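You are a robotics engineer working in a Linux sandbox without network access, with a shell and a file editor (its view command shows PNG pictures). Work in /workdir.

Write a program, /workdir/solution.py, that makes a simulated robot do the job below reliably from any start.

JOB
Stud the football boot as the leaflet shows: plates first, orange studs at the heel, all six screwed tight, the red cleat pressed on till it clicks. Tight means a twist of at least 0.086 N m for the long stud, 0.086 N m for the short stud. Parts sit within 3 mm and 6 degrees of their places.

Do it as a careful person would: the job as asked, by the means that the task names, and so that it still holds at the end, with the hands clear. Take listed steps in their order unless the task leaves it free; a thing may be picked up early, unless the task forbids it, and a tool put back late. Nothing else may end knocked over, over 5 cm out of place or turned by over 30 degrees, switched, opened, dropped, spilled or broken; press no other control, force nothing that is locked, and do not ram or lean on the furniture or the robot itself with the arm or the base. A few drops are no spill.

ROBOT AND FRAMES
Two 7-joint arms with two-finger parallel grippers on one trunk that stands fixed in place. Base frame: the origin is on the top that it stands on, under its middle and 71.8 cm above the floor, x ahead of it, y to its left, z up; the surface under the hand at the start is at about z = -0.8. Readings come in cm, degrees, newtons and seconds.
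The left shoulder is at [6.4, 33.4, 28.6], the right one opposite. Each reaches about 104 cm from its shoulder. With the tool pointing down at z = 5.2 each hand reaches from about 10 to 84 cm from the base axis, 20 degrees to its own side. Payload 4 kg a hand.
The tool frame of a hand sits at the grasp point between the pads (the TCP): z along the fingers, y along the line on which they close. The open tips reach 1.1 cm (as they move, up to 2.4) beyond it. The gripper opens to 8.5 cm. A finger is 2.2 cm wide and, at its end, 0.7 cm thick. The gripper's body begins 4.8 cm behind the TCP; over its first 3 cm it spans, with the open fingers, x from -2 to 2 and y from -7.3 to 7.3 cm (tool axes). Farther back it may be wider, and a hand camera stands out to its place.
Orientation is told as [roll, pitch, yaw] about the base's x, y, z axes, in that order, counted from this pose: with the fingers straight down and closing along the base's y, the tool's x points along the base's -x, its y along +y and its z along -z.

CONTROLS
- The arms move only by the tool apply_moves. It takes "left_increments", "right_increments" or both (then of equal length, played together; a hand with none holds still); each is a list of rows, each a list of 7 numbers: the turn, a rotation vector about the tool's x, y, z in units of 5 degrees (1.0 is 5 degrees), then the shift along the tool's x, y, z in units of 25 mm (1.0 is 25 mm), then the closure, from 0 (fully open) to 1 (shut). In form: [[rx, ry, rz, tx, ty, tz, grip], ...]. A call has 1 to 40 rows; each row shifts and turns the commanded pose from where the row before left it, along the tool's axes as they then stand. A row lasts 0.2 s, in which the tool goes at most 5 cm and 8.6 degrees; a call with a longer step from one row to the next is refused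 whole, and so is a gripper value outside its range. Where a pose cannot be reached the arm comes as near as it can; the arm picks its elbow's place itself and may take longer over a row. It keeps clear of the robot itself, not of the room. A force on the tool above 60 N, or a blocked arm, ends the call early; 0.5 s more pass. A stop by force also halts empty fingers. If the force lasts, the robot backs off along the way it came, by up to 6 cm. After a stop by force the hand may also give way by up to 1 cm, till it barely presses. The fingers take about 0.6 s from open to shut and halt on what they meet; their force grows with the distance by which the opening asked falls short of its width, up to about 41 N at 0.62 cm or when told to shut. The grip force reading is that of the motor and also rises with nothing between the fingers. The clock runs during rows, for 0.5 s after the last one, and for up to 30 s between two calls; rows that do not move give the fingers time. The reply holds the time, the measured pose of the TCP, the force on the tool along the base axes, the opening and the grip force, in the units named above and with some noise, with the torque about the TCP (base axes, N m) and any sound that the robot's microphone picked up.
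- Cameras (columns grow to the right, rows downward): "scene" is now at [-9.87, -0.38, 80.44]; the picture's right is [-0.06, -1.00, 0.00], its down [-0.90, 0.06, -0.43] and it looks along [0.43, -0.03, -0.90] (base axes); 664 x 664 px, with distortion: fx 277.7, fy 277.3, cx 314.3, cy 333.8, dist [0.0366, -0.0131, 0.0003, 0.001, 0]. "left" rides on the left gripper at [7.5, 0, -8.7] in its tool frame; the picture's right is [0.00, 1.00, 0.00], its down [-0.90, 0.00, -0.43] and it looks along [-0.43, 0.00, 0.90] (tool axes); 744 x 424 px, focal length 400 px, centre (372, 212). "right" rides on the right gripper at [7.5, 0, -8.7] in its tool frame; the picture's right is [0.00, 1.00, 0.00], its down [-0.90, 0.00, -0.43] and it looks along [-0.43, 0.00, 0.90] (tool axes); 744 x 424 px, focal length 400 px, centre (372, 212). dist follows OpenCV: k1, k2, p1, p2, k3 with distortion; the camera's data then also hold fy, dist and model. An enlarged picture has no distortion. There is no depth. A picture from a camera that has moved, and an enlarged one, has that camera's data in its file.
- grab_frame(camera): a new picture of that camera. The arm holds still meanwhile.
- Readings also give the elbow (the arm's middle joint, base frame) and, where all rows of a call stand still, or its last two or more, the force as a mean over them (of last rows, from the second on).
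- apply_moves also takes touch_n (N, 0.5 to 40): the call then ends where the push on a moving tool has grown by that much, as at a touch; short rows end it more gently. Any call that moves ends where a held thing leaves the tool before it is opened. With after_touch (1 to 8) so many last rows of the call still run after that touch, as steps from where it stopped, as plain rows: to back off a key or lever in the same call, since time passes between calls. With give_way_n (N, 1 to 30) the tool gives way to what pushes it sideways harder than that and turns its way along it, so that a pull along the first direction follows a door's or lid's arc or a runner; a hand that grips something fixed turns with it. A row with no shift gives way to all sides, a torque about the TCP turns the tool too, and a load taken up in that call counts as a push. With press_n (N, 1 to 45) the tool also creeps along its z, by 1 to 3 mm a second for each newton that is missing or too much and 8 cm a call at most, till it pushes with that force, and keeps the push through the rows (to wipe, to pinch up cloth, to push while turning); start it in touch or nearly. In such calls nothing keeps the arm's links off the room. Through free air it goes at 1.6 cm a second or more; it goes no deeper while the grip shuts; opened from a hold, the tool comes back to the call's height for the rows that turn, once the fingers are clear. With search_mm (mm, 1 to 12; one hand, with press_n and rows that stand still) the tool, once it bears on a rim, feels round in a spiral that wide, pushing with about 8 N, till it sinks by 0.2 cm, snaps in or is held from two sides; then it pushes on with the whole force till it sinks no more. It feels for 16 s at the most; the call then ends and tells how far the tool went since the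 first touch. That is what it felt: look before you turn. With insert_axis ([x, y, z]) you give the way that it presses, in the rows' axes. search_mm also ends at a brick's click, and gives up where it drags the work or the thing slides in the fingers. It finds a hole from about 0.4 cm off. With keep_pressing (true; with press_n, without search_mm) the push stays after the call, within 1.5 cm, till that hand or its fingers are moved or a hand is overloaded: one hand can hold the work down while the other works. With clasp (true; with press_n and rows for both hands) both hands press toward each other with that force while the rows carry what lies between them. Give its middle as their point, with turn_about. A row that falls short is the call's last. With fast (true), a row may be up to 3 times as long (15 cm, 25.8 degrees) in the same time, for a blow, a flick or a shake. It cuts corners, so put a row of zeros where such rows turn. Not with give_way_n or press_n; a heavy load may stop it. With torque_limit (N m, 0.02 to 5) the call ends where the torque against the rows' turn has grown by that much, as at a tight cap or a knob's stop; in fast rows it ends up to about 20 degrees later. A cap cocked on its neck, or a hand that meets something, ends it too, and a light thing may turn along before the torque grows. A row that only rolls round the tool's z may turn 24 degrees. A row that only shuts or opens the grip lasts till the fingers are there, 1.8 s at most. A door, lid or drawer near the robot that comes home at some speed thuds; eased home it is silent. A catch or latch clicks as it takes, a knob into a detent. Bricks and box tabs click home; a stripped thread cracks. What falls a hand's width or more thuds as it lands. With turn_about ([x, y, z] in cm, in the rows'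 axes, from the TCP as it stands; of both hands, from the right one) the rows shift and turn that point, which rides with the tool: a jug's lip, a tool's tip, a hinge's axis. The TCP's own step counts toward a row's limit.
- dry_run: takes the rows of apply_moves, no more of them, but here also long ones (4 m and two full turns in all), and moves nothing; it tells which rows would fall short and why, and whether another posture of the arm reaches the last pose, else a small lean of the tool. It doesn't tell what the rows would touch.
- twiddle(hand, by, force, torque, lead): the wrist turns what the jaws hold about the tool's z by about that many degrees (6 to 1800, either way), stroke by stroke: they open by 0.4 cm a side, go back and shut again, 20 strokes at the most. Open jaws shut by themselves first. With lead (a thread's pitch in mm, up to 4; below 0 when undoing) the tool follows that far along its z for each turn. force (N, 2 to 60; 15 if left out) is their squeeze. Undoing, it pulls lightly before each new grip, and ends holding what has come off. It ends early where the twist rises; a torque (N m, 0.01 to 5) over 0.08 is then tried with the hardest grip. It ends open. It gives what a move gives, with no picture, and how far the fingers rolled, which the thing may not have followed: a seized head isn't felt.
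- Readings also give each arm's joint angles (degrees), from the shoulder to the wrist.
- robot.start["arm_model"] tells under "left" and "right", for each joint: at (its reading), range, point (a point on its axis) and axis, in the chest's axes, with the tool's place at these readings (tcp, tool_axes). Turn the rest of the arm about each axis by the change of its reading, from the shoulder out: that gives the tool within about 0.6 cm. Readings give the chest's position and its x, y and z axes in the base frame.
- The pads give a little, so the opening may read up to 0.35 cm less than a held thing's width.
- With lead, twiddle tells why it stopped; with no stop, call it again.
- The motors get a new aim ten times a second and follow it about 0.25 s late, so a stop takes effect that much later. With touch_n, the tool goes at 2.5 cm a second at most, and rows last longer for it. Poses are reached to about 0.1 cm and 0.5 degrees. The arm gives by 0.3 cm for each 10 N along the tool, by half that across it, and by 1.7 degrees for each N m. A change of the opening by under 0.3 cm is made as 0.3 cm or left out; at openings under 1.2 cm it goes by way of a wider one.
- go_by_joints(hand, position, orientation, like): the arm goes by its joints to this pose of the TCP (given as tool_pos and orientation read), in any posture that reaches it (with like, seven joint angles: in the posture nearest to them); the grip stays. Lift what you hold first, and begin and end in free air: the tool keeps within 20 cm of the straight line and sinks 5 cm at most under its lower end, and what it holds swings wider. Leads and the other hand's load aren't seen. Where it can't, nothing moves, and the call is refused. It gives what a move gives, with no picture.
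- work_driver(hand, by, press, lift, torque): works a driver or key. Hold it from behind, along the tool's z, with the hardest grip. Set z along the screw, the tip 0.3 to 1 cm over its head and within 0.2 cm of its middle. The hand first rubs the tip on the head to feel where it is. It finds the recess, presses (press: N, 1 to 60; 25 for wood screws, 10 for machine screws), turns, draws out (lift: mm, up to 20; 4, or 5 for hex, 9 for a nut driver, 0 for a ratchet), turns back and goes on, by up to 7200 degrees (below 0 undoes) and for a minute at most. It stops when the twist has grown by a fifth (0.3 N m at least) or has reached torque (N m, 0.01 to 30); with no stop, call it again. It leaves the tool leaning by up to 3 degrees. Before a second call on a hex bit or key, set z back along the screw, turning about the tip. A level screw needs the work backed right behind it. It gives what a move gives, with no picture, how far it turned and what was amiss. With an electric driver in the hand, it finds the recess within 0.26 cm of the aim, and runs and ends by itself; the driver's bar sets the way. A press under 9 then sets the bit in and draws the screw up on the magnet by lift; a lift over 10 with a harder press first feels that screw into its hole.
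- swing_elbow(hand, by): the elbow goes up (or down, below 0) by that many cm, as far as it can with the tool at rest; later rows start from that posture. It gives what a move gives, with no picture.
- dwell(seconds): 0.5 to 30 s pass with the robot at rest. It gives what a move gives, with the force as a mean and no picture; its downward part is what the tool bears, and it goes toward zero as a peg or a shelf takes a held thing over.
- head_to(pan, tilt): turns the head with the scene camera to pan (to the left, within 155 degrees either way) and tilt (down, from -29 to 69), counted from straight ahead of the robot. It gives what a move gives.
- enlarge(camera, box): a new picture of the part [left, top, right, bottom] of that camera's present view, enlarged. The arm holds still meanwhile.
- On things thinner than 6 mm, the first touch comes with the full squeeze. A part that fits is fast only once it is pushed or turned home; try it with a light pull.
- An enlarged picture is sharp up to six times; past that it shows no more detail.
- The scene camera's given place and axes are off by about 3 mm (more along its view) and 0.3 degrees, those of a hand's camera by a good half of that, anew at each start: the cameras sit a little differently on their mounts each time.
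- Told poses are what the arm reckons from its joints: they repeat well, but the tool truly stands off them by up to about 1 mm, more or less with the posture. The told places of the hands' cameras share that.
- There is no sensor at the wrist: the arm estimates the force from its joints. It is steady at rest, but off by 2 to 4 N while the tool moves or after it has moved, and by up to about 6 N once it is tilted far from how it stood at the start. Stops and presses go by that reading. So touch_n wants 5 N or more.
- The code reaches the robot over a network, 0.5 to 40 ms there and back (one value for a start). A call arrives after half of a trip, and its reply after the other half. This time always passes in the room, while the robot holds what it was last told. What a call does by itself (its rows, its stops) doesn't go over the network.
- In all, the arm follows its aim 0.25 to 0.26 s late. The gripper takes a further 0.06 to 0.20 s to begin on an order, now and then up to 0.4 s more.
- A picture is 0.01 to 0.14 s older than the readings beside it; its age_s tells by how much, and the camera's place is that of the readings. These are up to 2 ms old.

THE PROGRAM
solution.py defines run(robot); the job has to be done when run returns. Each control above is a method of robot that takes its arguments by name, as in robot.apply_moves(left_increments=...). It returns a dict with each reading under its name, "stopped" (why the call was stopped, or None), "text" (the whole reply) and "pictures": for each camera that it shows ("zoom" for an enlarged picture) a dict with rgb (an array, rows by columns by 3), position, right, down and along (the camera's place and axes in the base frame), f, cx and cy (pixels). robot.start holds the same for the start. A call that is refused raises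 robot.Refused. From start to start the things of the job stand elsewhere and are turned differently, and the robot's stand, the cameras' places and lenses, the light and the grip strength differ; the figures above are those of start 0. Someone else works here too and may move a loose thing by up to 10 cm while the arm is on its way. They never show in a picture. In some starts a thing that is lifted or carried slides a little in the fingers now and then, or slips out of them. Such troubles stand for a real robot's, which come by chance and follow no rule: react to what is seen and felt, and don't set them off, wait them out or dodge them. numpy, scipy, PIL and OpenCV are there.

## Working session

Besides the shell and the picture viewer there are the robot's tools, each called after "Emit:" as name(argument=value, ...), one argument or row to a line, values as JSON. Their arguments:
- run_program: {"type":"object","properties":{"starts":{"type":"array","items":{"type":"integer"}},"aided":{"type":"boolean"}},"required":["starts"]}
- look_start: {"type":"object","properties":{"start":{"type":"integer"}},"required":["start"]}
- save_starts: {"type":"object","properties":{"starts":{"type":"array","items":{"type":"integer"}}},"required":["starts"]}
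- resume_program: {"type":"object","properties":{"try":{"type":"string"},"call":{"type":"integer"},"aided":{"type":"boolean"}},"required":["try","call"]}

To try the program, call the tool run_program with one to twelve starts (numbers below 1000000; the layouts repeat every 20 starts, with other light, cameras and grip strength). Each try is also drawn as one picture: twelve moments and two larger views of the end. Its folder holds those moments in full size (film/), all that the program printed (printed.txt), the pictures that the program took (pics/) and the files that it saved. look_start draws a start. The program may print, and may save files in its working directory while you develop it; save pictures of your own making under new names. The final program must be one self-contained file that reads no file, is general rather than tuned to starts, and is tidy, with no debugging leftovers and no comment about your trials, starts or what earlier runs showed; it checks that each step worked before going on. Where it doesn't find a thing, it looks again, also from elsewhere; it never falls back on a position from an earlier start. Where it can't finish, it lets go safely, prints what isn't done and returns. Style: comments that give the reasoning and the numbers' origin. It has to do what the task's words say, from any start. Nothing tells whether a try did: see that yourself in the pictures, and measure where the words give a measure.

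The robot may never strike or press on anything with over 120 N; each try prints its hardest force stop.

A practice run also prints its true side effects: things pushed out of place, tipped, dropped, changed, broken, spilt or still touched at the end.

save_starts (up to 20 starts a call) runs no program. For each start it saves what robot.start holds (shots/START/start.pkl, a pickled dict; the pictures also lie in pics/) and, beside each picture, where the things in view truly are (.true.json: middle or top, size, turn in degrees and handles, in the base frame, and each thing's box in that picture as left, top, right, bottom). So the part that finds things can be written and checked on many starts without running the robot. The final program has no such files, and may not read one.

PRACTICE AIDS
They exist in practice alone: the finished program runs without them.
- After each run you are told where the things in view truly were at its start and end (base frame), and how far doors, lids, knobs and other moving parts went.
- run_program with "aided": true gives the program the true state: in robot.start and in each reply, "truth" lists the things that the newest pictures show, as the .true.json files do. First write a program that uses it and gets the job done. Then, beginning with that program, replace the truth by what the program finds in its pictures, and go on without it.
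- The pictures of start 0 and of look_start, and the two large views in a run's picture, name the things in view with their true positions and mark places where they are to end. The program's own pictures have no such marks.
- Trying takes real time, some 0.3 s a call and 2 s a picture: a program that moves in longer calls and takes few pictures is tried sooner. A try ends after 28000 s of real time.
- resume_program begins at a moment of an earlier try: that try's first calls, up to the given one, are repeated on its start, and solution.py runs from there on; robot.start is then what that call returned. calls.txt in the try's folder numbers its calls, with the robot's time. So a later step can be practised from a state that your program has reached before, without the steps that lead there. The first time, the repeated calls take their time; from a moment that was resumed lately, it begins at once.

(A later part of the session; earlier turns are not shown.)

View /workdir/pics/a.png

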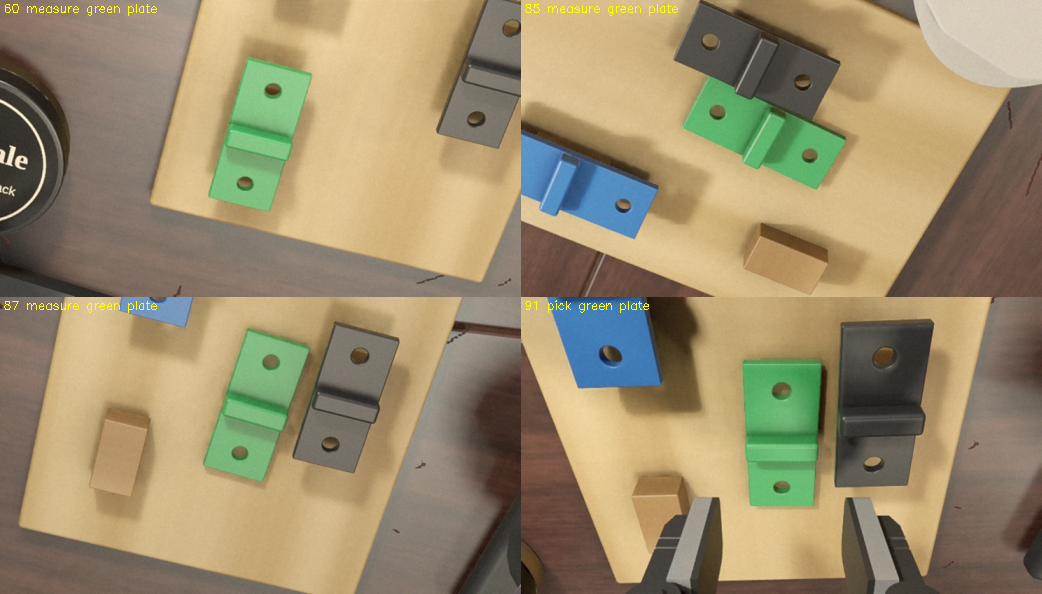

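```bash
cd /workdir && grep -n "TROUBLE\|SITE\|TEXT" runs/019_start3/notes.txt | grep -v "row 1'" | cut -c1-260 | head -50
```

```text
20:53 116s SITE green plate
39:91 177s SITE blue plate
58:124 231s SITE black plate
76:162 289s SITE red cleat
96:204 356s TEXT ['heard: snap']
98:216 376s SITE first long stud on the black plate
130:335 596s SITE second long stud on the black plate
162:450 816s SITE first short stud on the blue plate
179:476 861s TEXT ['the right tool went since the first touch: [-0.13, -0.11, -0.08]']
181:479 881s TROUBLE the right hand was stopped on its way
220:638 1180s SITE second short stud on the blue plate
238:674 1233s TEXT ['the right tool went since the first touch: [0.01, -0.02, -0.11]']
242:679 1253s TEXT ['stopped in row 4 (right hand): the held thing left the tool; the commanded pose is now the measured one']
244:682 1258s TROUBLE the short stud slipped out of the fingers
264:714 1321s TEXT ['the right tool went since the first touch: [-0.1, -0.16, 0.01]']
270:722 1347s TEXT ['the right tool went since the first touch: [-0.09, -0.04, -0.05]']
276:731 1376s TEXT ['the right tool went since the first touch: [-0.08, -0.02, -0.05]']
278:732 1394s TROUBLE the short stud did not go on
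298:769 1468s TEXT ['the right tool went since the first touch: [0.02, 0.06, -0.05]']
304:777 1495s TEXT ['the right tool went since the first touch: [0.04, 0.03, -0.09]']
310:785 1522s TEXT ['the right tool went since the first touch: [-0.07, -0.11, 0.0]']
312:786 1541s TROUBLE the short stud did not go on
333:823 1612s TEXT ['the right tool went since the first touch: [-0.08, 0.0, -0.02]']
339:831 1639s TEXT ['the right tool went since the first touch: [0.11, 0.05, -0.12]']
345:839 1665s TEXT ['the right tool went since the first touch: [-0.09, -0.12, -0.01]']
347:840 1684s TROUBLE the short stud did not go on
348:840 1684s SITE first short stud on the green plate
367:884 1755s TEXT ['the right tool went since the first touch: [0.1, -0.03, -1.08]', 'stopped in row 10 (right hand): it sank and bears again, or is held from two sides; the commanded pose is now the measured one']
369:886 1770s TEXT ['heard: thud']
373:890 1775s TROUBLE the first short stud on the green plate is not in its place
395:932 1838s TROUBLE the first short stud on the green plate is not in its place
416:969 1887s TEXT ['the right tool went since the first touch: [0.12, 0.31, -0.55]']
418:970 1903s TEXT ['heard: thud']
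423:981 1916s TEXT ['the right tool went since the first touch: [0.16, -0.06, -0.6]', 'stopped in row 10 (right hand): it sank and bears again, or is held from two sides; the commanded pose is now the measured one']
425:983 1920s TEXT ['heard: thud']
429:987 1925s TROUBLE the first short stud on the green plate is not in its place
465:1059 2047s TROUBLE the first short stud on the green plate is not in its place
466:1059 2047s SITE second short stud on the green plate
497:1114 2153s TEXT ['heard: thud', 'touch']
502:1121 2165s TROUBLE the second short stud on the green plate is not in its place
559:1235 2412s TEXT ['the right tool went since the first touch: [-0.12, 0.01, 0.08]']
565:1242 2438s TEXT ['the right tool went since the first touch: [0.25, -0.51, 0.54]']
571:1255 2469s TEXT ['the right tool went since the first touch: [0.42, -0.06, -0.98]', 'stopped in row 10 (right hand): it sank and bears again, or is held from two sides; the commanded pose is now the measured one']
573:1257 2474s TEXT ['heard: thud']
577:1261 2479s TROUBLE the second short stud on the green plate is not in its place
599:1299 2539s TROUBLE the second short stud on the green plate is not in its place
609:1309 2553s TROUBLE the fingers cannot get at the short stud
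610:1309 2553s SITE second short stud on the blue plate
620:1318 2566s TROUBLE the fingers cannot get at the short stud
630:1327 2580s TROUBLE the fingers cannot get at the short stud
```

```bash
cd /workdir && sed -n 98,182p runs/019_start3/notes.txt | grep -v " find \|loose" | cut -c1-230; sed -n 466,482p runs/019_start3/trace.txt | cut -c1-250
```

```text
216 376s SITE first long stud on the black plate
216 376s STATE fit
226 392s [((1.77), 1), ((0.81), 178), ((0.62), 8), ((0.41), 173)]
226 392s long stud [ 30.62 -14.94 1.12] 0.0 0.89 0.79
226 392s head shift [ 0.1 -0.2 0. ]
226 392s grasp right [ 30.62 -14.94 2.67] [ 0. -0. -1.] [0.86 0.51 0. ] 19.79 2.7 {'lean': 0, 'direct': True, 't': ([0. , 0. , 2.55]), 'worth': 20.0} ((0.13619371009389708), (2.240679749134962)) (([ 30.62, -14.94, 2.67]), ([ 0., -
230 399s near [ 30.62 -14.94 1.13] [ 0. -0. 0.02] 0.85 0.85
238 410s closed [-0. -0.06 0.09] 1.73
242 417s in hand [-0.03 0.04 0. ] [18.76 13.53 19.28] 0.82 0.73 1.73 long [18.8, 13.5, 19.4] y-120.0 t0
242 417s pin [ 20.38 5.76 14.33 267.66] [-0.03 -0.05 -0. 0.05] [-0.01 0.01 -0. 0.06] 0.89
248 423s settled [0.06 0.01 1.23]
250 429s touch [ 0.04 -0. 0.59] [0.7 0.4 0.9]
252 432s STATE is_on
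256 435s pin [ 20.39 5.76 14.33 267.69] [0.01 0.01 0. 0.04] [-0. 0.02 0. 0.1 ] 0.69
256 435s is on [-0.03 0.01 -0. ] 0.81 0.69 long [18.7, 13.5, 16.3] y-115.0 t0
263 453s stroke 270 [1.75, 1.75] 18.7 [-0.03 0.06 0.02] [ 0.8 2.7 -0.1] long [18.7, 13.5, 16.2] y-27.0 t0
268 468s stroke 540 [1.75, 1.73] 22.4 [0.03 0.02 0.04] [2.5 1.2 0.2] long [18.7, 13.5, 16.2] y61.0 t0
273 484s stroke 810 [1.73, 1.68] 21.3 [0. 0.04 0.1 ] [ 0.6 0.3 -1. ] long [18.7, 13.5, 16.1] y145.0 t0
278 499s stroke 1080 [1.68, 1.68] 22.8 [0.03 0.02 0.11] [ 1.1 0.3 -0.6] long [18.7, 13.5, 16.0] y-127.0 t0
283 513s stroke 1350 [1.68, 1.68] 23.8 [ 0. -0.02 0.13] [ 1.9 0.6 -0.9] long [18.7, 13.5, 16.0] y-37.0 t0
288 528s stroke 1620 [1.68, 1.68] 23.5 [0.02 0.05 0.13] [1.4 0.9 0. ] long [18.7, 13.5, 15.9] y53.0 t0
293 544s stroke 1890 [1.63, 1.63] 23.7 [0. 0.04 0.07] [ 1.1 0.3 -1.8] long [18.7, 13.5, 15.9] y142.0 t0
321 575s stroke 2160 [1.63, 1.63, 1.63, 1.63, 1.63, 1.63, 1.63, 1.63, 1.63, 1.63, 1.63, 1.63, 1.63, 1.63, 1.63, 1.63, 1.63, 1.63, 1.63, 1.63, 1.63, 1.63, 1.63, 1.68, 1.73] 24.2 [0. 0.03 0.15] [ 1.1 0.9 -0.3] long [18.7, 13.5, 15.8
324 578s STATE is_on
328 583s pin [ 20.43 5.78 14.33 267.57] [ 0.04 0.01 0. -0.12] [-0.01 0.04 0. 0.08] 0.78
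328 583s is on [-0.04 0.01 -0. ] 0.82 0.61 long [18.7, 13.5, 15.8] y-123.0 t0
334 595s height 0.14 False
335 596s SITE second long stud on the black plate
335 596s STATE fit
345 611s [((1.74), 2), ((0.78), 179), ((0.42), 30), ((0.36), 30)]
345 611s long stud [ 21.62 -30.54 1.08] 0.0 0.84 0.82
345 611s head shift [ 0. -0.16 -0. ]
345 611s grasp right [ 22.41 -30.67 2.73] [-0.49 0.08 -0.87] [ 0.85 -0.15 -0.5 ] 16.06 2.7 {'lean': -30, 'direct': True, 't': ([-0.79, 0. , 2.65]), 'worth': 17.0} ((0.10158829431307577), (1.9047419313244038)) (([ 22.41, -30.67, 2.
349 621s near [ 21.63 -30.54 1.12] [0.01 0. 0.04] 0.82 0.69
357 632s closed [ 0.02 -0.02 0.12] 1.68
361 640s in hand [-0.06 0.01 0.03] [22.57 13.36 19.18] 0.79 0.89 1.68 long [22.6, 13.3, 19.3] y64.0 t1
361 640s pin [ 20.29 5.81 14.33 267.73] [-0.11 -0. 0. 0.08] [-0.01 0.04 0. 0.04] 0.69
363 643s settled [-0.01 -0.02 1.17]
365 649s touch [0.1 0.03 0.57] [ 1.1 -2. 5.2]
367 652s STATE is_on
371 656s pin [ 20.4 5.78 14.33 267.72] [ 0.12 -0.03 0. -0.01] [-0.02 0.04 -0. 0.03] 0.78
371 656s is on [-0.06 0.02 0. ] 0.81 0.66 long [22.6, 13.3, 16.3] y64.0 t0
378 674s stroke 270 [1.8, 1.75] 23.1 [0.01 0.01 0.06] [ 1.6 3.8 -1.2] long [22.6, 13.3, 16.2] y152.0 t0
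383 689s stroke 540 [1.75, 1.75] 22.8 [-0. 0.06 0.12] [-0.2 3.9 -1. ] long [22.6, 13.3, 16.2] y-121.0 t0
388 703s stroke 810 [1.75, 1.73] 22.5 [-0. 0.04 0.08] [ 2.1 4.5 -1.1] long [22.6, 13.3, 16.1] y-35.0 t0
393 717s stroke 1080 [1.73, 1.68] 22.5 [-0.01 0.09 0.09] [-1.3 2.4 0. ] long [22.6, 13.3, 16.0] y49.0 t0
398 732s stroke 1350 [1.68, 1.68] 23.2 [0.04 0.01 0.11] [ 1.1 0.2 -0.8] long [22.6, 13.3, 16.0] y138.0 t0
403 747s stroke 1620 [1.63, 1.63] 23.4 [ 0.04 -0. 0.14] [ 2.8 0.1 -1. ] long [22.6, 13.3, 15.9] y-132.0 t0
408 761s stroke 1890 [1.68, 1.68] 23.8 [ 0.06 -0.02 0.13] [ 4.7 0.2 -0.4] long [22.7, 13.3, 15.9] y-42.0 t0
436 794s stroke 2160 [1.63, 1.63, 1.63, 1.63, 1.63, 1.63, 1.63, 1.63, 1.63, 1.63, 1.63, 1.63, 1.63, 1.63, 1.63, 1.63, 1.63, 1.63, 1.63, 1.63, 1.63, 1.63, 1.63, 1.68, 1.73] 24.1 [0.04 0.02 0.17] [ 0. -1. -0.9] long [22.7, 13.3, 15.
439 798s STATE is_on
443 803s pin [ 20.43 5.79 14.33 267.54] [ 0.03 0.01 0. -0.18] [-0.02 0.03 -0. 0.02] 0.79
443 803s is on [-0.05 0.03 0. ] 0.8 0.7 long [22.7, 13.3, 15.8] y54.0 t0
449 815s height 0.15 False
450 816s SITE first short stud on the blue plate
450 816s STATE fit
460 832s [((1.85), 1), ((0.85), 179), ((0.5), 55), ((0.49), 48)]
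460 832s short stud [ 26.2 -20.17 0.88] 0.0 0.87 0.92
460 832s head shift [ 0.14 -0.19 0. ]
460 832s grasp right [ 26.35 -20.07 2.78] [-0.15 -0.09 -0.98] [ 0.82 0.54 -0.17] 18.13 2.7 {'lean': -10, 'direct': True, 't': ([-0.18, 0. , 2.65]), 'worth': 19.0} ((0.1506092629569032), (2.514007640408554)) (([ 26.35, -20.07, 2.78
464 841s near [ 26.2 -20.16 0.9 ] [-0. 0.01 0.02] 0.89 0.94
467 846s closed [-0. 0.02 -0.01] 1.8
471 853s in hand [-0.05 -0. -0.01] [17.45 1.56 18.96] 0.77 0.84 1.8 short [17.5, 1.5, 19.0] y179.0 t0
471 853s pin [ 20.43 5.78 14.33 267.73] [ 0.02 -0.01 -0. 0.08] [-0.02 -0.01 0. -0.08] 0.79
473 855s settled [ 0.01 -0.02 1.21]
475 861s touch [0.01 0.01 0.65] [ 2.5 -1.7 -1.2]
476 861s TEXT ['the right tool went since the first touch: [-0.13, -0.11, -0.08]']
476 878s search [-0.11 -0.11 0.56] [10.6 -5.2 6. ]
479 881s TROUBLE the right hand was stopped on its way
484 892s set down [-0.31 -0.03 0.02] 1.8
466 845.3 apply r 14 {'touch_n': 5} [26.35,-20.05,2.78] [0.1,-10.1,-146.9] F [1.1,-0.2,-0.9] g 2.69 0.1 q [35,33,3,135,-4,23,5] short [26.1,-20.2,1.0] y-146.0 t0 
467 846.4 apply r 2  [26.35,-20.05,2.79] [0.1,-10.1,-146.9] F [1.5,-0.4,-0.7] g 1.8 39.4 q [35,33,3,135,-4,23,5] short [26.1,-20.2,0.9] y-146.0 t0 
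468 848.5 apply r 8 {'touch_n': 12} [26.33,-20.08,4.26] [0.1,-10.1,-146.9] F [1.6,0.0,-2.8] g 1.8 40.0 q [35,30,4,134,-4,26,5] short [26.1,-20.2,2.4] y-146.0 t0 
469 850.4 apply r 7  [26.29,-20.11,20.93] [0.1,-10.1,-146.9] F [2.6,0.2,-1.2] g 1.8 39.8 q [37,6,5,121,0,63,1] short [26.1,-20.2,19.1] y-146.0 t0 
470 852.6 apply r 8  [17.69,1.54,20.83] [-0.1,-10.3,177.4] F [2.6,-1.1,-1.0] g 1.8 39.6 q [63,17,0,107,-11,61,-60] short [17.5,1.5,19.0] y179.0 t0 
471 enlarge right hover short stud
472 854.3 apply r 4  [17.79,1.45,18.44] [0.0,-9.8,177.5] F [2.1,-1.0,-0.2] g 1.8 39.0 q [63,19,0,110,-11,56,-60] short [17.6,1.4,16.6] y179.0 t0 
473 855.2 apply r 2  [17.8,1.46,18.46] [0.0,-9.8,177.5] F [2.1,-0.9,-0.3] g 1.8 39.8 q [63,19,0,110,-11,56,-60] short [17.6,1.4,16.6] y179.0 t0 
474 859.3 apply r 19 {'touch_n': 5} [17.8,1.49,17.9] [0.0,-9.8,177.5] F [2.5,-1.6,-1.2] g 1.8 39.8 q [63,19,0,110,-11,55,-60] short [17.6,1.5,16.0] y179.0 t0 ['touch']
475 860.9 apply r 8 {'touch_n': 5} [17.8,1.49,17.9] [0.0,-9.8,177.5] F [2.5,-1.7,-1.2] g 1.8 40.1 q [63,19,0,110,-11,55,-60] short [17.6,1.5,16.0] y179.0 t0 ['touch']
476 878.1 apply r 10 {'press_n': 9,'search_mm': 3} [17.68,1.37,17.81] [0.0,-9.3,177.6] F [10.6,-5.2,6.0] g 1.8 40.1 q [63,19,-1,110,-10,55,-60] short [17.5,1.4,16.0] y178.0 t0 ['the right tool went since the first touch: [-0.13,-0.11,-0.08]']
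477 879.4 apply r 4  [17.09,1.34,19.92] [0.0,-9.9,177.9] F [1.3,-0.4,-1.8] g 1.8 39.2 q [63,17,-2,109,-10,59,-61] short [16.9,1.4,18.2] y179.0 t0 
478 880.3 apply r 2  [17.05,1.34,20.47] [0.1,-9.9,177.9] F [2.2,-0.6,-1.4] g 1.8 39.8 q [63,17,-2,108,-10,60,-61] short [16.9,1.3,18.7] y179.0 t0 
479 881.2 apply r 2  [17.21,1.51,20.45] [0.1,-10.4,177.9] F [1.5,-1.0,-1.6] g 1.8 39.6 q [62,17,-2,108,-10,60,-60] short [17.0,1.5,18.7] y179.0 t1 
480 882.4 apply r 3  [17.25,1.49,23.51] [0.5,-10.8,177.8] F [2.2,0.1,-1.2] g 1.8 40.4 q [62,15,-2,104,-10,66,-61] short [17.0,1.5,21.7] y179.0 t1 
481 884.5 apply r 8  [26.09,-20.09,23.52] [0.0,-10.8,-146.8] F [2.3,-0.4,-1.1] g 1.8 39.6 q [37,4,5,118,0,69,1] short [25.9,-20.2,21.8] y-146.0 t1 
482 886.6 apply r 8  [26.02,-20.16,4.12] [-0.1,-10.5,-146.8] F [2.0,-1.8,-1.7] g 1.8 39.6 q [36,30,4,135,-5,26,6] short [25.8,-20.3,2.4] y-146.0 t1 
```

```bash
cd /workdir && sed -n 183,245p runs/019_start3/notes.txt | grep -v " find \|loose\|head shift\|STATE" | cut -c1-250
```

```text
496 910s [((1.85), 0), ((0.89), 179), ((0.5), 48), ((0.44), 52)]
496 910s short stud [ 25.86 -20.25 0.77] 0.0 0.87 0.92
496 910s grasp right [ 26.01 -20.16 2.67] [-0.15 -0.09 -0.98] [ 0.82 0.54 -0.17] 17.42 2.7 {'lean': -10, 'direct': True, 't': ([-0.18, 0. , 2.65]), 'worth': 19.0} ((0.04325229133976423), (2.406650668886493)) (([ 26.01, -20.16, 2.67]), ([-0.15, -0.09,
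500 919s near [ 25.86 -20.25 0.8 ] [-0. 0.01 0.03] 0.71 0.89
506 927s closed [0.06 0.05 0.08] 1.8
510 934s in hand [-0.11 -0.01 0.13] [16.76 1.24 18.89] 0.86 0.84 1.8 short [16.9, 1.2, 19.1] y178.0 t0
510 934s pin [ 19.99 5.51 14.33 266.46] [ 0.06 -0. -0. 0.09] [-0.01 -0.01 -0. -0.08] 0.77
515 939s settled [-0.01 0.02 1.13]
517 945s touch [-0.11 0.04 0.37] [ 1.2 -0.2 -0.4]
523 951s pin [ 20.03 5.52 14.33 266.45] [ 0.05 0.01 -0. -0.02] [-0.02 0.02 -0. -0.09] 0.77
523 951s is on [-0.01 0.01 0. ] 0.88 0.63 short [17.1, 1.3, 16.0] y-161.0 t0
530 970s stroke 270 [1.75, 1.75] 19.4 [-0.02 -0.02 0.02] [ 3.1 0.8 -3.2] short [17.0, 1.3, 16.0] y-72.0 t0
535 985s stroke 540 [1.75, 1.75] 22.6 [-0.02 -0.02 0.04] [ 1.9 0. -0.1] short [17.0, 1.3, 15.9] y16.0 t0
540 1001s stroke 810 [1.75, 1.75] 23.4 [-0.02 0. 0.11] [ 2.5 -1.1 -0.2] short [17.0, 1.3, 15.9] y105.0 t0
546 1015s stroke 945 [1.8, 1.8] 23.2 [-0.04 0.03 0.07] [ 3.7 0.2 -2.5] short [17.0, 1.3, 15.8] y-30.0 t0
551 1027s stroke 1080 [1.8, 1.8] 23.4 [-0.03 0.04 0.09] [ 4.1 0. -1.2] short [17.0, 1.3, 15.8] y-165.0 t0
556 1039s stroke 1215 [1.8, 1.8] 23.8 [-0.03 0.06 0.09] [ 4.1 1.2 -2. ] short [17.0, 1.3, 15.8] y59.0 t0
561 1052s stroke 1350 [1.8, 1.8] 28.1 [-0.07 0.15 0.1 ] [3.2 4.4 0.2] short [17.0, 1.3, 15.7] y-77.0 t0
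566 1065s stroke 1485 [1.8, 1.8] 23.4 [-0.11 0.19 0.13] [4.4 2.1 0. ] short [17.0, 1.3, 15.7] y148.0 t0
571 1077s stroke 1620 [1.8, 1.8] 27.1 [-0.11 0.18 0.11] [ 4.6 5. -1.3] short [17.0, 1.3, 15.7] y12.0 t0
576 1089s stroke 1755 [1.8, 1.8] 28.1 [-0.14 0.2 0.07] [ 4.5 6. -1.5] short [17.0, 1.3, 15.6] y-121.0 t0
581 1102s stroke 1890 [1.8, 1.8] 23.8 [-0.25 0.22 0.1 ] [ 5.2 7.8 -0.8] short [17.0, 1.3, 15.6] y108.0 t0
597 1123s stroke 2025 [1.8, 1.8, 1.8, 1.8, 1.8, 1.8, 1.8, 1.8, 1.8, 1.8, 1.8, 1.8, 1.8] 27.4 [-0.33 0.21 0.1 ] [ 3.2 7.7 -0.3] short [17.0, 1.3, 15.6] y-28.0 t0
613 1145s stroke 2160 [1.8, 1.8, 1.8, 1.8, 1.8, 1.8, 1.8, 1.8, 1.8, 1.8, 1.8, 1.8, 1.8] 23.8 [-0.36 0.04 0.12] [-0.7 7.3 -0.7] short [17.0, 1.2, 15.6] y-162.0 t0
624 1160s stroke 2239 [1.8, 1.8, 1.8, 1.8, 1.73, 1.68, 1.73, 1.8] 27.2 [-0.29 -0.2 0.11] [-0.2 1.7 -1.3] short [16.9, 1.2, 15.5] y159.0 t0
631 1167s pin [ 19.86 5.4 14.33 267.13] [-0.17 -0.13 -0. 0.68] [-0.01 0.02 -0. 0.03] 0.79
631 1167s is on [-0.05 0.01 0. ] 0.9 0.55 short [16.9, 1.2, 15.5] y159.0 t0
637 1178s height 0.14 False
638 1180s SITE second short stud on the blue plate
644 1187s TEXT ['right hand out of reach, approached as far as the arm can: row 1']
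649 1196s [((1.87), 0), ((0.85), 174), ((0.47), 56), ((0.36), 53)]
649 1196s short stud [ 23.28 -25.39 0.84] 0.0 0.92 0.91
649 1196s grasp right [ 23.64 -25.29 2.77] [-0.33 -0.1 -0.94] [ 0.9 0.27 -0.34] 16.98 2.7 {'lean': -20, 'direct': True, 't': ([-0.37, 0. , 2.68]), 'worth': 18.0} ((0.11497608386049192), (2.374607667162543)) (([ 23.64, -25.29, 2.77]), ([-0.33, -0.1 , 
653 1205s near [ 23.29 -25.38 0.89] [0.01 0.01 0.04] 0.77 0.88
662 1216s closed [-0.04 0.05 0.07] 1.68
666 1223s in hand [-0.06 0.02 -0.11] [22.32 0.95 18.99] 0.76 0.88 1.68 short [22.2, 0.9, 18.9] y111.0 t0
666 1223s pin [ 19.84 5.41 14.33 267.06] [ 0.01 -0.03 -0. -0.07] [-0.03 -0. 0. 0.06] 0.77
671 1228s settled [-0.04 -0.03 1.2 ]
673 1233s touch [ 0.11 -0.01 0.7 ] [3.3 0.5 0.6]
674 1233s TEXT ['the right tool went since the first touch: [0.01, -0.02, -0.11]']
674 1250s search [ 0.14 -0.03 0.57] [ 2.5 -4.1 -1.8]
678 1253s in hand [-0.02 -0.08 -0.01] [22.18 1.08 19.17] 0.56 0.93 1.68 short [22.0, 1.0, 19.0] y110.0 t17
678 1253s pin [ 20.07 3.84 14.33 269.1 ] [ 0.23 -1.57 0. 2.04] [ 0.01 0.01 -0. 0.01] 0.24
679 1253s TEXT ['stopped in row 4 (right hand): the held thing left the tool; the commanded pose is now the measured one']
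682 1258s TROUBLE the short stud slipped out of the fingers
683 1267s set down [ 3.18 30.32 36.22] 0.0
```

```bash
cd /workdir && cat > nt.sh <<'EOF'
#!/bin/bash
# nt.sh run from to [width]: notes between call numbers
awk -v a=$2 -v b=$3 '$1>=a && $1<=b' runs/$1/notes.txt | grep -v " find \|loose\|head shift\|STATE\|row 1'\]" | cut -c1-${4:-240}
EOF
cat > tr.sh <<'EOF'
#!/bin/bash
awk -v a=$2 -v b=$3 '$1>=a && $1<=b' runs/$1/trace.txt | sed 's/apply //; s/; the commanded pose is now the measured one//; s/hand out of reach, approached as far as the arm can/OOR/' | cut -c1-${4:-240}
EOF
chmod +x nt.sh tr.sh; grep -m2 TROUBLE runs/019_start{5,11,14,19}/notes.txt; for s in 0 1 3 5 11 14 18 19; do echo "start $s: $(grep ' cal ' runs/019_start$s/notes.txt | awk '{print $8}' | tr '\n' ' ') touch $(grep ' touch \[' runs/019_start$s/notes.txt | head -11 | sed 's/.*touch \[\([^]]*\)\].*/\1/' | awk '{print $3}' | tr '\n' ' ') height $(grep ' height ' runs/019_start$s/notes.txt | awk '{print $4}' | tr '\n' ' ')"; done
```

```text
runs/019_start5/notes.txt:405 761s TROUBLE the right hand did not get to [ 34.3 -16.5 9. ]
runs/019_start5/notes.txt:507 924s TROUBLE no loose long stud is to be seen
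runs/019_start11/notes.txt:267 504s TROUBLE the right hand did not get to [ 34.6 -16.4 22. ]
runs/019_start11/notes.txt:324 605s TROUBLE the right hand did not get to [ 34.8 -16.5 9. ]
runs/019_start14/notes.txt:1361 2307s TROUBLE the right hand was stopped on its way
runs/019_start19/notes.txt:224 424s TROUBLE the right hand did not get to [ 35. -16.9 9. ]
runs/019_start19/notes.txt:258 486s TROUBLE the fingers cannot get at the red cleat
start 0: 14.21 14.05  touch 0.07 0.24 0.47 0.51 0.61  height -0.0 0.05 0.1 
start 1: 14.37 14.45  touch -0.16 0.06 -0.12 0.23 0.52 0.52 0.57 0.57 0.73 0.69 0.62  height 0.09 0.13 0.13 0.15 0.16 0.16 0.16 
start 3: 14.33 14.37  touch -0.1 -0.02 0.09 0.2 0.59 0.57 0.65 0.37 0.7 2.28 2.3  height 0.04 0.14 0.15 0.14 
start 5: 14.55 14.51  touch -0.11 -0.09 0.01 0.63 0.54 0.61 0.63 0.57 0.62  height 0.09 0.17 0.16 0.16 0.13 0.16 
start 11: 14.84 14.96  touch -0.02 -0.06 -0.01 0.17 0.6 0.4 0.62 0.53 0.61  height 0.07 0.16 0.16 0.14 0.17 0.17 
start 14: 14.53 14.63  touch -0.07 -0.07 -0.07 0.17 0.58 0.5 0.6 0.58 0.65 0.7  height 0.09 0.18 0.17 0.19 0.19 0.17 0.18 
start 18: 14.32 14.46  touch -0.09 0.08 0.09 0.89 0.84 0.77 0.69 0.7 0.44 0.38 0.51  height 0.13 0.21 0.19 0.21 0.2 0.21 0.21 0.2 0.21 0.2 0.22 
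start 19: 14.81 14.8  touch -0.1 -0.01 -0.04 0.57 0.53 0.49 0.47 0.42 0.58  height 0.13 0.14 0.12 0.13 0.15 0.13 
```

```bash
cd /workdir && ./nt.sh 019_start18 160 330 | grep -v stroke; grep -n "SITE\|TROUBLE" runs/019_start18/notes.txt | sed -n 12,20p
```

```text
166 306s [((1.75), 32), ((1.75), 32), ((1.49), 149), ((1.48), 149)]
166 306s red cleat [ 38.7 -19.24 0.59] 32.07 0.8 0.97
166 306s grasp right [ 39.01 -19.24 2.57] [-0.04 0. -1. ] [-1. 0.01 0.04] 15.25 3.2 {'lean': -30, 'direct': True, 't': ([-0.79, 0. , 2.65]), 'worth': 17.0} ((0.0483270572409977), (1.4230134636313139)) (([ 39.01, -19.24, 2.57]), ([-0.04, 0. 
170 315s near [ 38.7 -19.24 0.58] [ 0. -0. -0.] 0.23 0.87
177 325s closed [0.05 0.01 0.09] 2.16
182 336s in hand [-0.04 0. -0.18] [26.47 8.4 19.36] 0.31 0.89 2.16 centr [26.4, 8.4, 19.4] y-9.0 t1
182 336s pin [ 26.02 8.06 14.32 270.84] [-0.33 -0.32 0. 0.44] [-0.03 -0.03 0. -0.12] 0.55
185 339s in hand [-0.08 -0.01 -0.09] [26.01 8.06 19.17] 0.81 0.96 2.16 centr [26.0, 8.1, 19.0] y-9.0 t1
185 339s pin [ 26.09 8.2 14.32 271.22] [0.07 0.14 0. 0.38] [-0. 0.03 0. 0.01] 0.51
191 346s settled [-0.03 0.01 0.97]
193 350s touch [0. 0.03 0.89] [ 1.2 -0.5 -1.1]
194 350s TEXT ['the right tool went since the first touch: [0.11, -0.03, -0.44]', 'stopped in row 10 (right hand): it sank and bears again, or is held from two sides; the commanded pose is now the measured one']
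194 356s search [0.12 0.01 0.47] [ 1.4 -0.9 1.6]
200 363s pin [ 26.34 8.18 14.32 271.38] [ 0.25 -0.02 0. 0.16] [-0. -0.01 0. 0.11] 0.47
200 363s is on [-0.17 0.02 0. ] 0.79 0.95 centr [26.3, 8.3, 15.4] y-15.0 t0
207 374s TEXT ['heard: snap']
218 395s height 0.13 True
219 396s SITE first long stud on the black plate
229 412s [((1.75), 2), ((0.79), 178), ((0.38), 32), ((0.37), 35)]
229 412s long stud [ 34.11 -12.62 1.08] 0.0 0.89 0.78
229 412s grasp right [ 34.11 -12.62 2.63] [ 0. -0. -1.] [ 0.88 0.47 -0. ] 19.81 2.7 {'lean': 0, 'direct': True, 't': ([0. , 0. , 2.55]), 'worth': 20.0} ((0.1110557783371185), (2.1326936420183804)) (([ 34.11, -12.62, 2.63]), ([ 0., -0., -1.]
233 420s near [ 34.11 -12.62 1.12] [-0. -0. 0.04] 0.53 0.68
237 427s closed [ 0.03 -0. 0.05] 1.71
241 434s in hand [-0.02 -0.01 -0.28] [24.37 16.09 19.52] 0.76 0.79 1.71 long [24.4, 16.1, 19.4] y-106.0 t0
241 434s pin [ 26.23 8.22 14.32 270.98] [-0.19 -0.2 0. 0.61] [ 0.01 0.01 -0. -0.11] 0.56
243 437s settled [ 0.01 -0. 1.18]
245 442s touch [0.03 0.04 0.84] [2.7 0.4 0.4]
246 442s TEXT ['the right tool went since the first touch: [0.01, 0.01, -0.06]', 'stopped in row 10 (right hand): it sank and bears again, or is held from two sides; the commanded pose is now the measured one']
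246 450s search [0.06 0.04 0.78] [ 3.4 -0.4 1.1]
252 457s pin [ 26.3 8.19 14.32 270.74] [ 0.07 -0.03 0. -0.24] [-0.01 0. -0. -0.15] 0.72
252 457s is on [-0.06 0.03 0. ] 0.82 0.7 long [24.3, 15.9, 16.4] y-111.0 t0
269:816 1460s TROUBLE the first short stud on the blue plate stands 2.1 mm too high
279:842 1499s SITE second short stud on the blue plate
318:1031 1821s TROUBLE the second short stud on the blue plate stands 2.1 mm too high
328:1058 1860s SITE first short stud on the green plate
349:1090 1918s TROUBLE the first short stud on the green plate is not in its place
370:1120 1967s TROUBLE the first short stud on the green plate is not in its place
382:1140 2028s TROUBLE the fingers met something beside the short stud
395:1164 2102s TROUBLE the fingers met something beside the short stud
396:1164 2102s SITE second short stud on the green plate
```

```bash
cd /workdir && ./nt.sh 019_start5 360 425 400; ./tr.sh 019_start5 388 415
```

```text
363 673s closed [0.05 0.01 0.08] 1.67
371 694s set down [-0. 0.01 0.1 ] 1.67
386 718s [((1.49), 90), ((1.48), 91), ((1.44), 89), ((1.13), 88)]
386 718s long stud [ 36.66 -18.1 1.17] 89.86 0.71 0.85
386 718s grasp right [ 37.2 -17.14 2.96] [-0.24 -0.43 -0.87] [ 0.43 0.76 -0.5 ] 9.52 2.7 {'lean': 60, 'direct': False, 't': ([1.79, 0. , 2.1 ]), 'worth': (10.990321248268241), 'rest': 0, 'set_lean': (60.0), 'drop': (0.0019357503463516695)} ((0.11413275391440952), (1.1499201420694263)) (([ 34.32, -16.53, 2.4 ]), ([-0.15, 0.85, -0.5 ]))
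391 731s near [ 36.7 -18.11 1.25] [ 0.04 -0.02 0.09] 0.62 0.89
395 738s closed [-0.04 0.01 0.03] 1.67
399 745s REFUSED go_by_joints it found no way there; nothing moved
400 745s TEXT ['right hand out of reach, approached as far as the arm can: row 21 (row 21: joint 4 at its end (1 is at the shoulder); short by 0.3 cm and 2.0 degrees)']
401 753s REFUSED go_by_joints it found no way there; nothing moved
402 753s TEXT ['right hand out of reach, approached as far as the arm can: row 11 (row 11: joint 4 at its end (1 is at the shoulder); short by 0.9 cm and 2.0 degrees)']
404 759s REFUSED go_by_joints it found no way there; nothing moved
405 759s TEXT ['right hand out of reach, approached as far as the arm can: row 7 (row 7: joint 4 at its end (1 is at the shoulder); short by 1.3 cm and 2.0 degrees)']
405 761s TROUBLE the right hand did not get to [ 34.3 -16.5 9. ]
408 764s REFUSED go_by_joints it found no way there; nothing moved
409 764s TEXT ['right hand out of reach, approached as far as the arm can: row 5 (row 5: joint 4 at its end (1 is at the shoulder); short by 0.5 cm and 3.0 degrees)']
411 769s REFUSED go_by_joints it found no way there; nothing moved
412 769s TEXT ['right hand out of reach, approached as far as the arm can: row 2 (row 2: joint 4 at its end (1 is at the shoulder); short by 0.3 cm and 3.0 degrees)']
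414 772s REFUSED go_by_joints it found no way there; nothing moved
415 772s TEXT ['right hand out of reach, approached as far as the arm can: row 2 (row 2: joint 4 at its end (1 is at the shoulder); short by 0.3 cm and 3.0 degrees)']
416 773s TEXT ['right hand out of reach, approached as far as the arm can: row 7 (row 7: joint 4 at its end (1 is at the shoulder); short by 0.3 cm and 0.0 degrees)']
417 775s TEXT ['right hand out of reach, approached as far as the arm can: row 7 (row 7: joint 4 at its end (1 is at the shoulder); short by 0.3 cm and 0.0 degrees)']
418 777s TEXT ['right hand out of reach, approached as far as the arm can: row 7 (row 7: joint 4 at its end (1 is at the shoulder); short by 0.3 cm and 0.0 degrees)']
419 779s TEXT ['right hand out of reach, approached as far as the arm can: row 7 (row 7: joint 4 at its end (1 is at the shoulder); short by 0.3 cm and 0.0 degrees)']
420 781s TEXT ['right hand out of reach, approached as far as the arm can: row 8 (row 8: joint 4 at its end (1 is at the shoulder); short by 0.3 cm and 0.0 degrees)']
421 785s TEXT ['right hand out of reach, approached as far as the arm can: row 7 (row 7: joint 4 at its end (1 is at the shoulder); short by 0.3 cm and 0.0 degrees)']
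422 787s TEXT ['right hand out of reach, approached as far as the arm can: row 7 (row 7: joint 4 at its end (1 is at the shoulder); short by 0.3 cm and 0.0 degrees)']
423 789s TEXT ['right hand out of reach, approached as far as the arm can: row 7 (row 7: joint 4 at its end (1 is at the shoulder); short by 0.3 cm and 0.0 degrees)']
424 791s TEXT ['right hand out of reach, approached as far as the arm can: row 7 (row 7: joint 4 at its end (1 is at the shoulder); short by 0.3 cm and 0.0 degrees)']
425 793s TEXT ['right hand out of reach, approached as far as the arm can: row 7 (row 7: joint 4 at its end (1 is at the shoulder); short by 0.3 cm and 0.0 degrees)']
388 726.4 swing r 0  [42.54,-8.2,33.0] [0.0,0.0,-120.1] F [-0.3,0.2,0.9] g 2.68 0.0 q [17,20,-24,80,8,82,18] green [28.2,-4.1,15.1] y-100.0 t0 ['right hand out of reach,approached as far as the arm can: row 1']
389 728.1 r 6  [37.19,-17.1,33.03] [0.0,-29.9,-119.4] F [-0.7,1.7,-0.5] g 2.68 0.1 q [24,27,-21,77,18,107,16] green [28.2,-4.1,15.1] y-100.0 t0 
390 730.6 r 10  [37.19,-17.16,6.88] [0.0,-30.0,-119.4] F [-1.2,0.4,1.6] g 2.68 0.2 q [26,46,-17,98,23,69,5] long  [36.6,-18.2,1.2] y-29.0 t90 
391 enlarge right pick long stud
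392 731.8 r 3  [37.26,-17.14,5.36] [0.0,-29.9,-119.4] F [-0.2,0.7,0.8] g 2.68 0.0 q [26,48,-17,98,24,67,4] long  [36.6,-18.2,1.2] y-29.0 t90 
393 732.8 r 2  [37.26,-17.16,5.37] [0.1,-29.9,-119.4] F [-0.2,0.7,0.8] g 2.68 0.1 q [26,48,-17,98,24,67,4] long  [36.6,-18.2,1.2] y-29.0 t90 
394 736.7 r 17 {'touch_n': 5} [37.2,-17.19,3.04] [0.0,-29.9,-119.4] F [0.7,0.0,3.4] g 2.68 0.0 q [27,50,-16,98,25,64,3] long  [36.6,-18.2,1.2] y-29.0 t90 
395 738.0 r 2  [37.2,-17.15,3.08] [0.0,-29.9,-119.4] F [0.7,0.7,5.1] g 1.67 35.7 q [27,50,-16,98,25,64,3] long  [36.6,-18.2,1.2] y-29.0 t90 
396 740.1 r 8 {'touch_n': 12} [37.18,-17.26,4.49] [0.0,-29.9,-119.4] F [-0.7,0.1,-1.1] g 1.67 36.1 q [26,49,-16,98,24,66,4] long  [36.6,-18.3,2.6] y-29.0 t90 
397 741.3 r 3  [37.19,-17.18,9.06] [0.0,-29.9,-119.4] F [-0.2,0.2,0.5] g 1.67 36.2 q [26,44,-17,97,22,72,6] long  [36.6,-18.2,7.2] y-29.0 t90 
398 742.4 swing r 0  [37.17,-17.22,9.01] [0.0,-29.9,-119.4] F [-0.6,0.2,0.5] g 1.67 35.9 q [32,42,-7,98,16,70,12] long  [36.6,-18.3,7.1] y-29.0 t90 ['right hand out of reach,approached as far as the arm can: row 1']
399 745.1 r 11  [37.15,-17.23,38.01] [0.0,-29.9,-119.4] F [0.3,0.7,-0.2] g 1.67 36.2 q [32,24,-9,70,15,114,23] long  [36.6,-18.2,36.1] y-29.0 t90 
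400 750.2 r 31  [35.19,-16.69,18.01] [30.6,7.7,-85.4] F [-1.1,-1.1,0.1] g 1.67 36.4 q [14,2,-26,145,72,13,-16] long  [36.2,-16.4,16.1] y-95.0 t57 ['right hand out of reach,approached as far as the arm can: row 21 (row 21: joint 4 at its end
401 753.1 r 8  [35.2,-16.73,38.07] [30.5,7.8,-85.3] F [-1.6,-0.8,-0.1] g 1.67 35.6 q [32,-18,-5,116,10,53,52] long  [36.3,-16.5,36.1] y-95.0 t57 
402 755.9 r 26  [34.93,-16.64,26.08] [47.1,2.0,-83.7] F [-0.2,-1.0,2.5] g 1.67 36.1 q [-15,-21,-55,145,50,11,4] long  [36.5,-16.5,24.5] y-119.0 t69 ['right hand out of reach,approached as far as the arm can: row 11 (row 11: joint 4 at its e
403 757.1 swing r 0  [34.94,-16.62,26.12] [47.2,2.0,-83.6] F [-0.4,-2.0,1.6] g 1.67 36.0 q [-10,-18,-54,145,60,15,-6] long  [36.5,-16.5,24.6] y-118.0 t69 ['right hand out of reach,approached as far as the arm can: row 1']
404 758.7 r 5  [34.85,-16.6,38.08] [47.2,2.0,-83.7] F [-0.5,-1.6,1.5] g 1.67 35.7 q [26,-24,-21,127,31,42,30] long  [36.4,-16.4,36.5] y-119.0 t69 
405 760.7 r 22  [34.74,-16.6,29.66] [50.2,3.8,-77.8] F [-0.5,-0.3,3.2] g 1.67 36.2 q [8,-23,-31,145,43,12,20] long  [36.3,-16.2,28.2] y-115.0 t68 ['right hand out of reach,approached as far as the arm can: row 7 (row 7: joint 4 at its end (
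406 761.6 r 2  [34.71,-16.58,32.73] [50.2,3.8,-77.8] F [-1.0,-0.3,1.4] g 1.67 35.6 q [20,-25,-22,140,36,21,28] long  [36.3,-16.2,31.3] y-115.0 t68 
407 763.0 swing r 0  [34.71,-16.58,32.71] [50.2,3.8,-77.8] F [-0.9,-1.5,1.2] g 1.67 35.8 q [33,-23,-15,140,49,27,14] long  [36.3,-16.2,31.2] y-115.0 t68 ['right hand out of reach,approached as far as the arm can: row 1']
408 764.1 r 3  [34.64,-16.58,38.12] [50.2,3.9,-77.8] F [0.8,-1.6,1.8] g 1.67 35.7 q [42,-27,-9,132,39,38,26] long  [36.2,-16.2,36.6] y-115.0 t68 
409 766.0 r 23  [34.74,-16.51,37.31] [61.9,11.0,-73.5] F [-0.4,-0.5,0.6] g 1.67 35.4 q [18,-34,-15,145,28,7,39] long  [36.5,-15.8,36.2] y-116.0 t67 ['right hand out of reach,approached as far as the arm can: row 5 (row 5: joint 4 at its end
410 768.0 swing r 0  [34.72,-16.5,37.3] [61.9,11.0,-73.5] F [-1.2,-1.0,0.3] g 1.67 36.0 q [28,-33,-12,145,59,13,6] long  [36.5,-15.8,36.2] y-116.0 t67 ['right hand out of reach,approached as far as the arm can: row 1']
411 769.0 r 2  [34.71,-16.49,38.01] [61.9,11.0,-73.5] F [-1.6,-1.7,0.3] g 1.67 35.2 q [31,-33,-10,144,57,15,8] long  [36.5,-15.8,36.9] y-116.0 t67 
412 770.3 r 18  [34.73,-16.43,37.9] [62.4,12.3,-72.0] F [-1.1,-2.7,1.9] g 1.67 36.1 q [25,-34,-10,145,40,8,27] long  [36.5,-15.7,36.8] y-114.0 t66 ['right hand out of reach,approached as far as the arm can: row 2 (row 2: joint 4 at its end 
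413 771.1 swing r 0  [34.72,-16.47,37.9] [62.4,12.3,-72.0] F [0.0,-2.6,1.6] g 1.67 36.5 q [25,-34,-10,145,40,8,27] long  [36.4,-15.8,36.8] y-114.0 t66 ['right hand out of reach,approached as far as the arm can: row 1']
414 772.0 r 2  [34.71,-16.5,38.02] [62.4,12.3,-72.0] F [0.0,-2.4,0.6] g 1.67 35.4 q [26,-34,-9,145,40,9,27] long  [36.5,-15.8,36.9] y-114.0 t66 
415 772.9 r 20  [34.72,-16.41,38.09] [62.4,12.3,-71.5] F [-0.4,-0.8,1.4] g 1.67 35.6 q [24,-34,-10,145,27,8,42] long  [36.4,-15.7,37.0] y-114.0 t66 ['right hand out of reach,approached as far as the arm can: row 2 (row 2: joint 4 at its end
```

```bash
cd /workdir && grep -h "left the tool\|thud" runs/019_start{0,1,5,11,14,18,19}/notes.txt /dev/null -H | cut -c1-150; ./nt.sh 019_start18 0 60 200; grep "second short stud on the blue plate is not" runs/019_start0/notes.txt; sed -n '/^class Chain/,$p' src/a_base.py
```

```text
runs/019_start0/notes.txt:73 151s TEXT ['heard: thud', 'stopped in row 4 (left hand): the held thing left the tool; the commanded pose is now the meas
runs/019_start0/notes.txt:517 921s TEXT ['heard: thud']
runs/019_start5/notes.txt:428 799s TEXT ['heard: thud']
runs/019_start5/notes.txt:429 800s TEXT ['heard: thud, thud']
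runs/019_start11/notes.txt:289 540s TEXT ['heard: thud']
runs/019_start11/notes.txt:347 674s TEXT ['heard: thud']
runs/019_start11/notes.txt:400 830s TEXT ['heard: thud']
runs/019_start11/notes.txt:459 1003s TEXT ['heard: thud']
runs/019_start18/notes.txt:787 1417s TEXT ['heard: thud']
runs/019_start18/notes.txt:1085 1912s TEXT ['heard: thud']
runs/019_start18/notes.txt:1115 1960s TEXT ['heard: thud']
runs/019_start19/notes.txt:245 461s TEXT ['heard: thud']
runs/019_start19/notes.txt:574 1081s TEXT ['heard: thud']
24 58s pin [ 26.29 8.18 14.32 269.33] [ 0.15 -0.37 0. -0.54] [ 0. -0. 0. -0.] 0.61
27 63s pin [ 26.35 7.9 14.32 270.05] [ 0.06 -0.28 0. 0.71] [ 0.01 0. 0. -0.02] 0.57
30 68s pin [ 26.44 8.25 14.32 270.16] [ 0.09 0.35 -0. 0.11] [-0. -0. -0. 0.01] 0.57
34 75s pin [ 26.23 7.93 14.32 270.43] [-0.21 -0.32 0. 0.28] [ 0.01 0.02 0. -0.01] 0.66
34 75s cal right [ 26.31 8.19 14.32 270.46 -0.08 -0.02 0.08 0.35 0.02 -0.18] [0.46 0.47 0.46 0.71]
48 107s pin [ 26.23 8.22 14.46 270.48] [-0.04 -0.47 0. 0.42] [ 0. 0. 0. -0.01] 0.71
50 111s pin [ 26.36 8.21 14.46 270.43] [ 0.13 -0.01 0. -0.05] [-0. -0. 0. -0.06] 0.7
52 115s pin [ 26.37 8.29 14.46 270.2 ] [ 0.01 0.08 0. -0.24] [ 0.02 0.01 0. -0.09] 0.69
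55 121s pin [ 26.36 8.25 14.46 270.39] [-0.01 -0.03 0. 0.19] [-0. -0. 0. -0.04] 0.71
55 121s cal left [ 26.3 8.26 14.46 270.48 -0.05 0.06 0.16 0.04 0.14 -0.12] [0.65 0.64 0.75 0.68]
55 121s head error [0.1 0.63 0. ] [185.17 183.36 176.45] [([208.21, 206.43, 201.57], dtype=float32), ([195.76, 197.05, 194.93], dtype=float32)]
55 121s SITE green plate
522 928s TROUBLE the second short stud on the blue plate is not in its place
class Chain:
    """Kinematics of one arm, from robot.start["arm_model"]."""

    def __init__(self, model, chest):
        self.zero = np.array(model["at"], float)
        self.low, self.high = np.array(model["range"], float).T
        self.points = np.array(model["point"], float) + chest
        self.axes = unit(model["axis"])
        self.tcp = np.array(model["tcp"], float) + chest
        self.tool = np.array(model["tool_axes"], float).T

    def forward(self, q):
        """TCP, tool axes, and each joint's point and axis at the angles q."""
        R, t = np.eye(3), np.zeros(3)
        points, axes = np.empty((7, 3)), np.empty((7, 3))
        for i in range(7):
            points[i], axes[i] = R @ self.points[i] + t, R @ self.axes[i]
            step = turn_by(axes[i] * (q[i] - self.zero[i]))
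            R, t = step @ R, step @ (t - points[i]) + points[i]
        return R @ self.tcp + t, R @ self.tool, points, axes

    def solve(self, p, R, seed, swivel=0.0):
        """Angles that reach the pose with the third joint at swivel, or None.

        With the third joint at 0 the elbow stands straight above the line from
        shoulder to wrist, well clear of the head's pole and of the table.
        """
        q = np.array(seed, float)
        q[2] = swivel
        free = [0, 1, 3, 4, 5, 6]
        for _ in range(60):
            tcp, tool, points, axes = self.forward(q)
            miss = np.r_[(p - tcp) / 30, cv2.Rodrigues(R @ tool.T)[0].ravel()]
            if np.abs(miss).max() < 1e-3:
                q = wrap(q)
                return q
            J = np.vstack([np.cross(axes, tcp - points).T / 30, axes.T])[:, free]
            step = np.degrees(np.linalg.solve(J.T @ J + 1e-4 * np.eye(6), J.T @ miss))
            q[free] += step * min(1.0, 25 / np.abs(step).max())
        return None

    def slack(self, q):
        """Degrees to the nearest joint limit."""
        return float(min((q - self.low).min(), (self.high - q).min()))

    def posture(self, p, R):
        """An elbow-up posture for the pose with room to the joint limits, or None."""
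        wrist = p - R[:, 2] * np.linalg.norm(self.tcp - self.points[5])
        base = heading_of(wrist - self.points[0]) * self.axes[0][2]
        best, best_worth = None, -np.inf
        seed = [base, 15, 0, 110, 10, 55, 0]
        for swivel in (0, 20, -20, 40, -40):
            q = self.solve(p, R, seed, swivel)
            if q is None:
                continue
            if swivel == 0:
                seed = q
            flipped = wrap(q * [1, 1, 1, 1, 1, -1, 1] + [0, 0, 0, 0, 180, 0, 180])
            for option in (q, flipped):
                worth = min(self.slack(option), 8) - abs(swivel) / 10 - 3 * (option[5] < 0)
                if self.slack(option) > 1 and worth > best_worth:
                    best, best_worth = option, worth
            if best_worth > 6:
                break
        return best

    def lifted(self, q, p, R, z):
        """The posture that q at the pose turns into as the tool rises straight to z, or None."""
        for height in np.linspace(p[2], z, int(abs(z - p[2]) / 8) + 2)[1:]:
            before, q = q, None if q is None else self.solve(at_height(p, height), R, q, q[2])
            if q is None or self.slack(q) < 1 or np.abs(q - before).max() > 50:
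                return None
        return q
```

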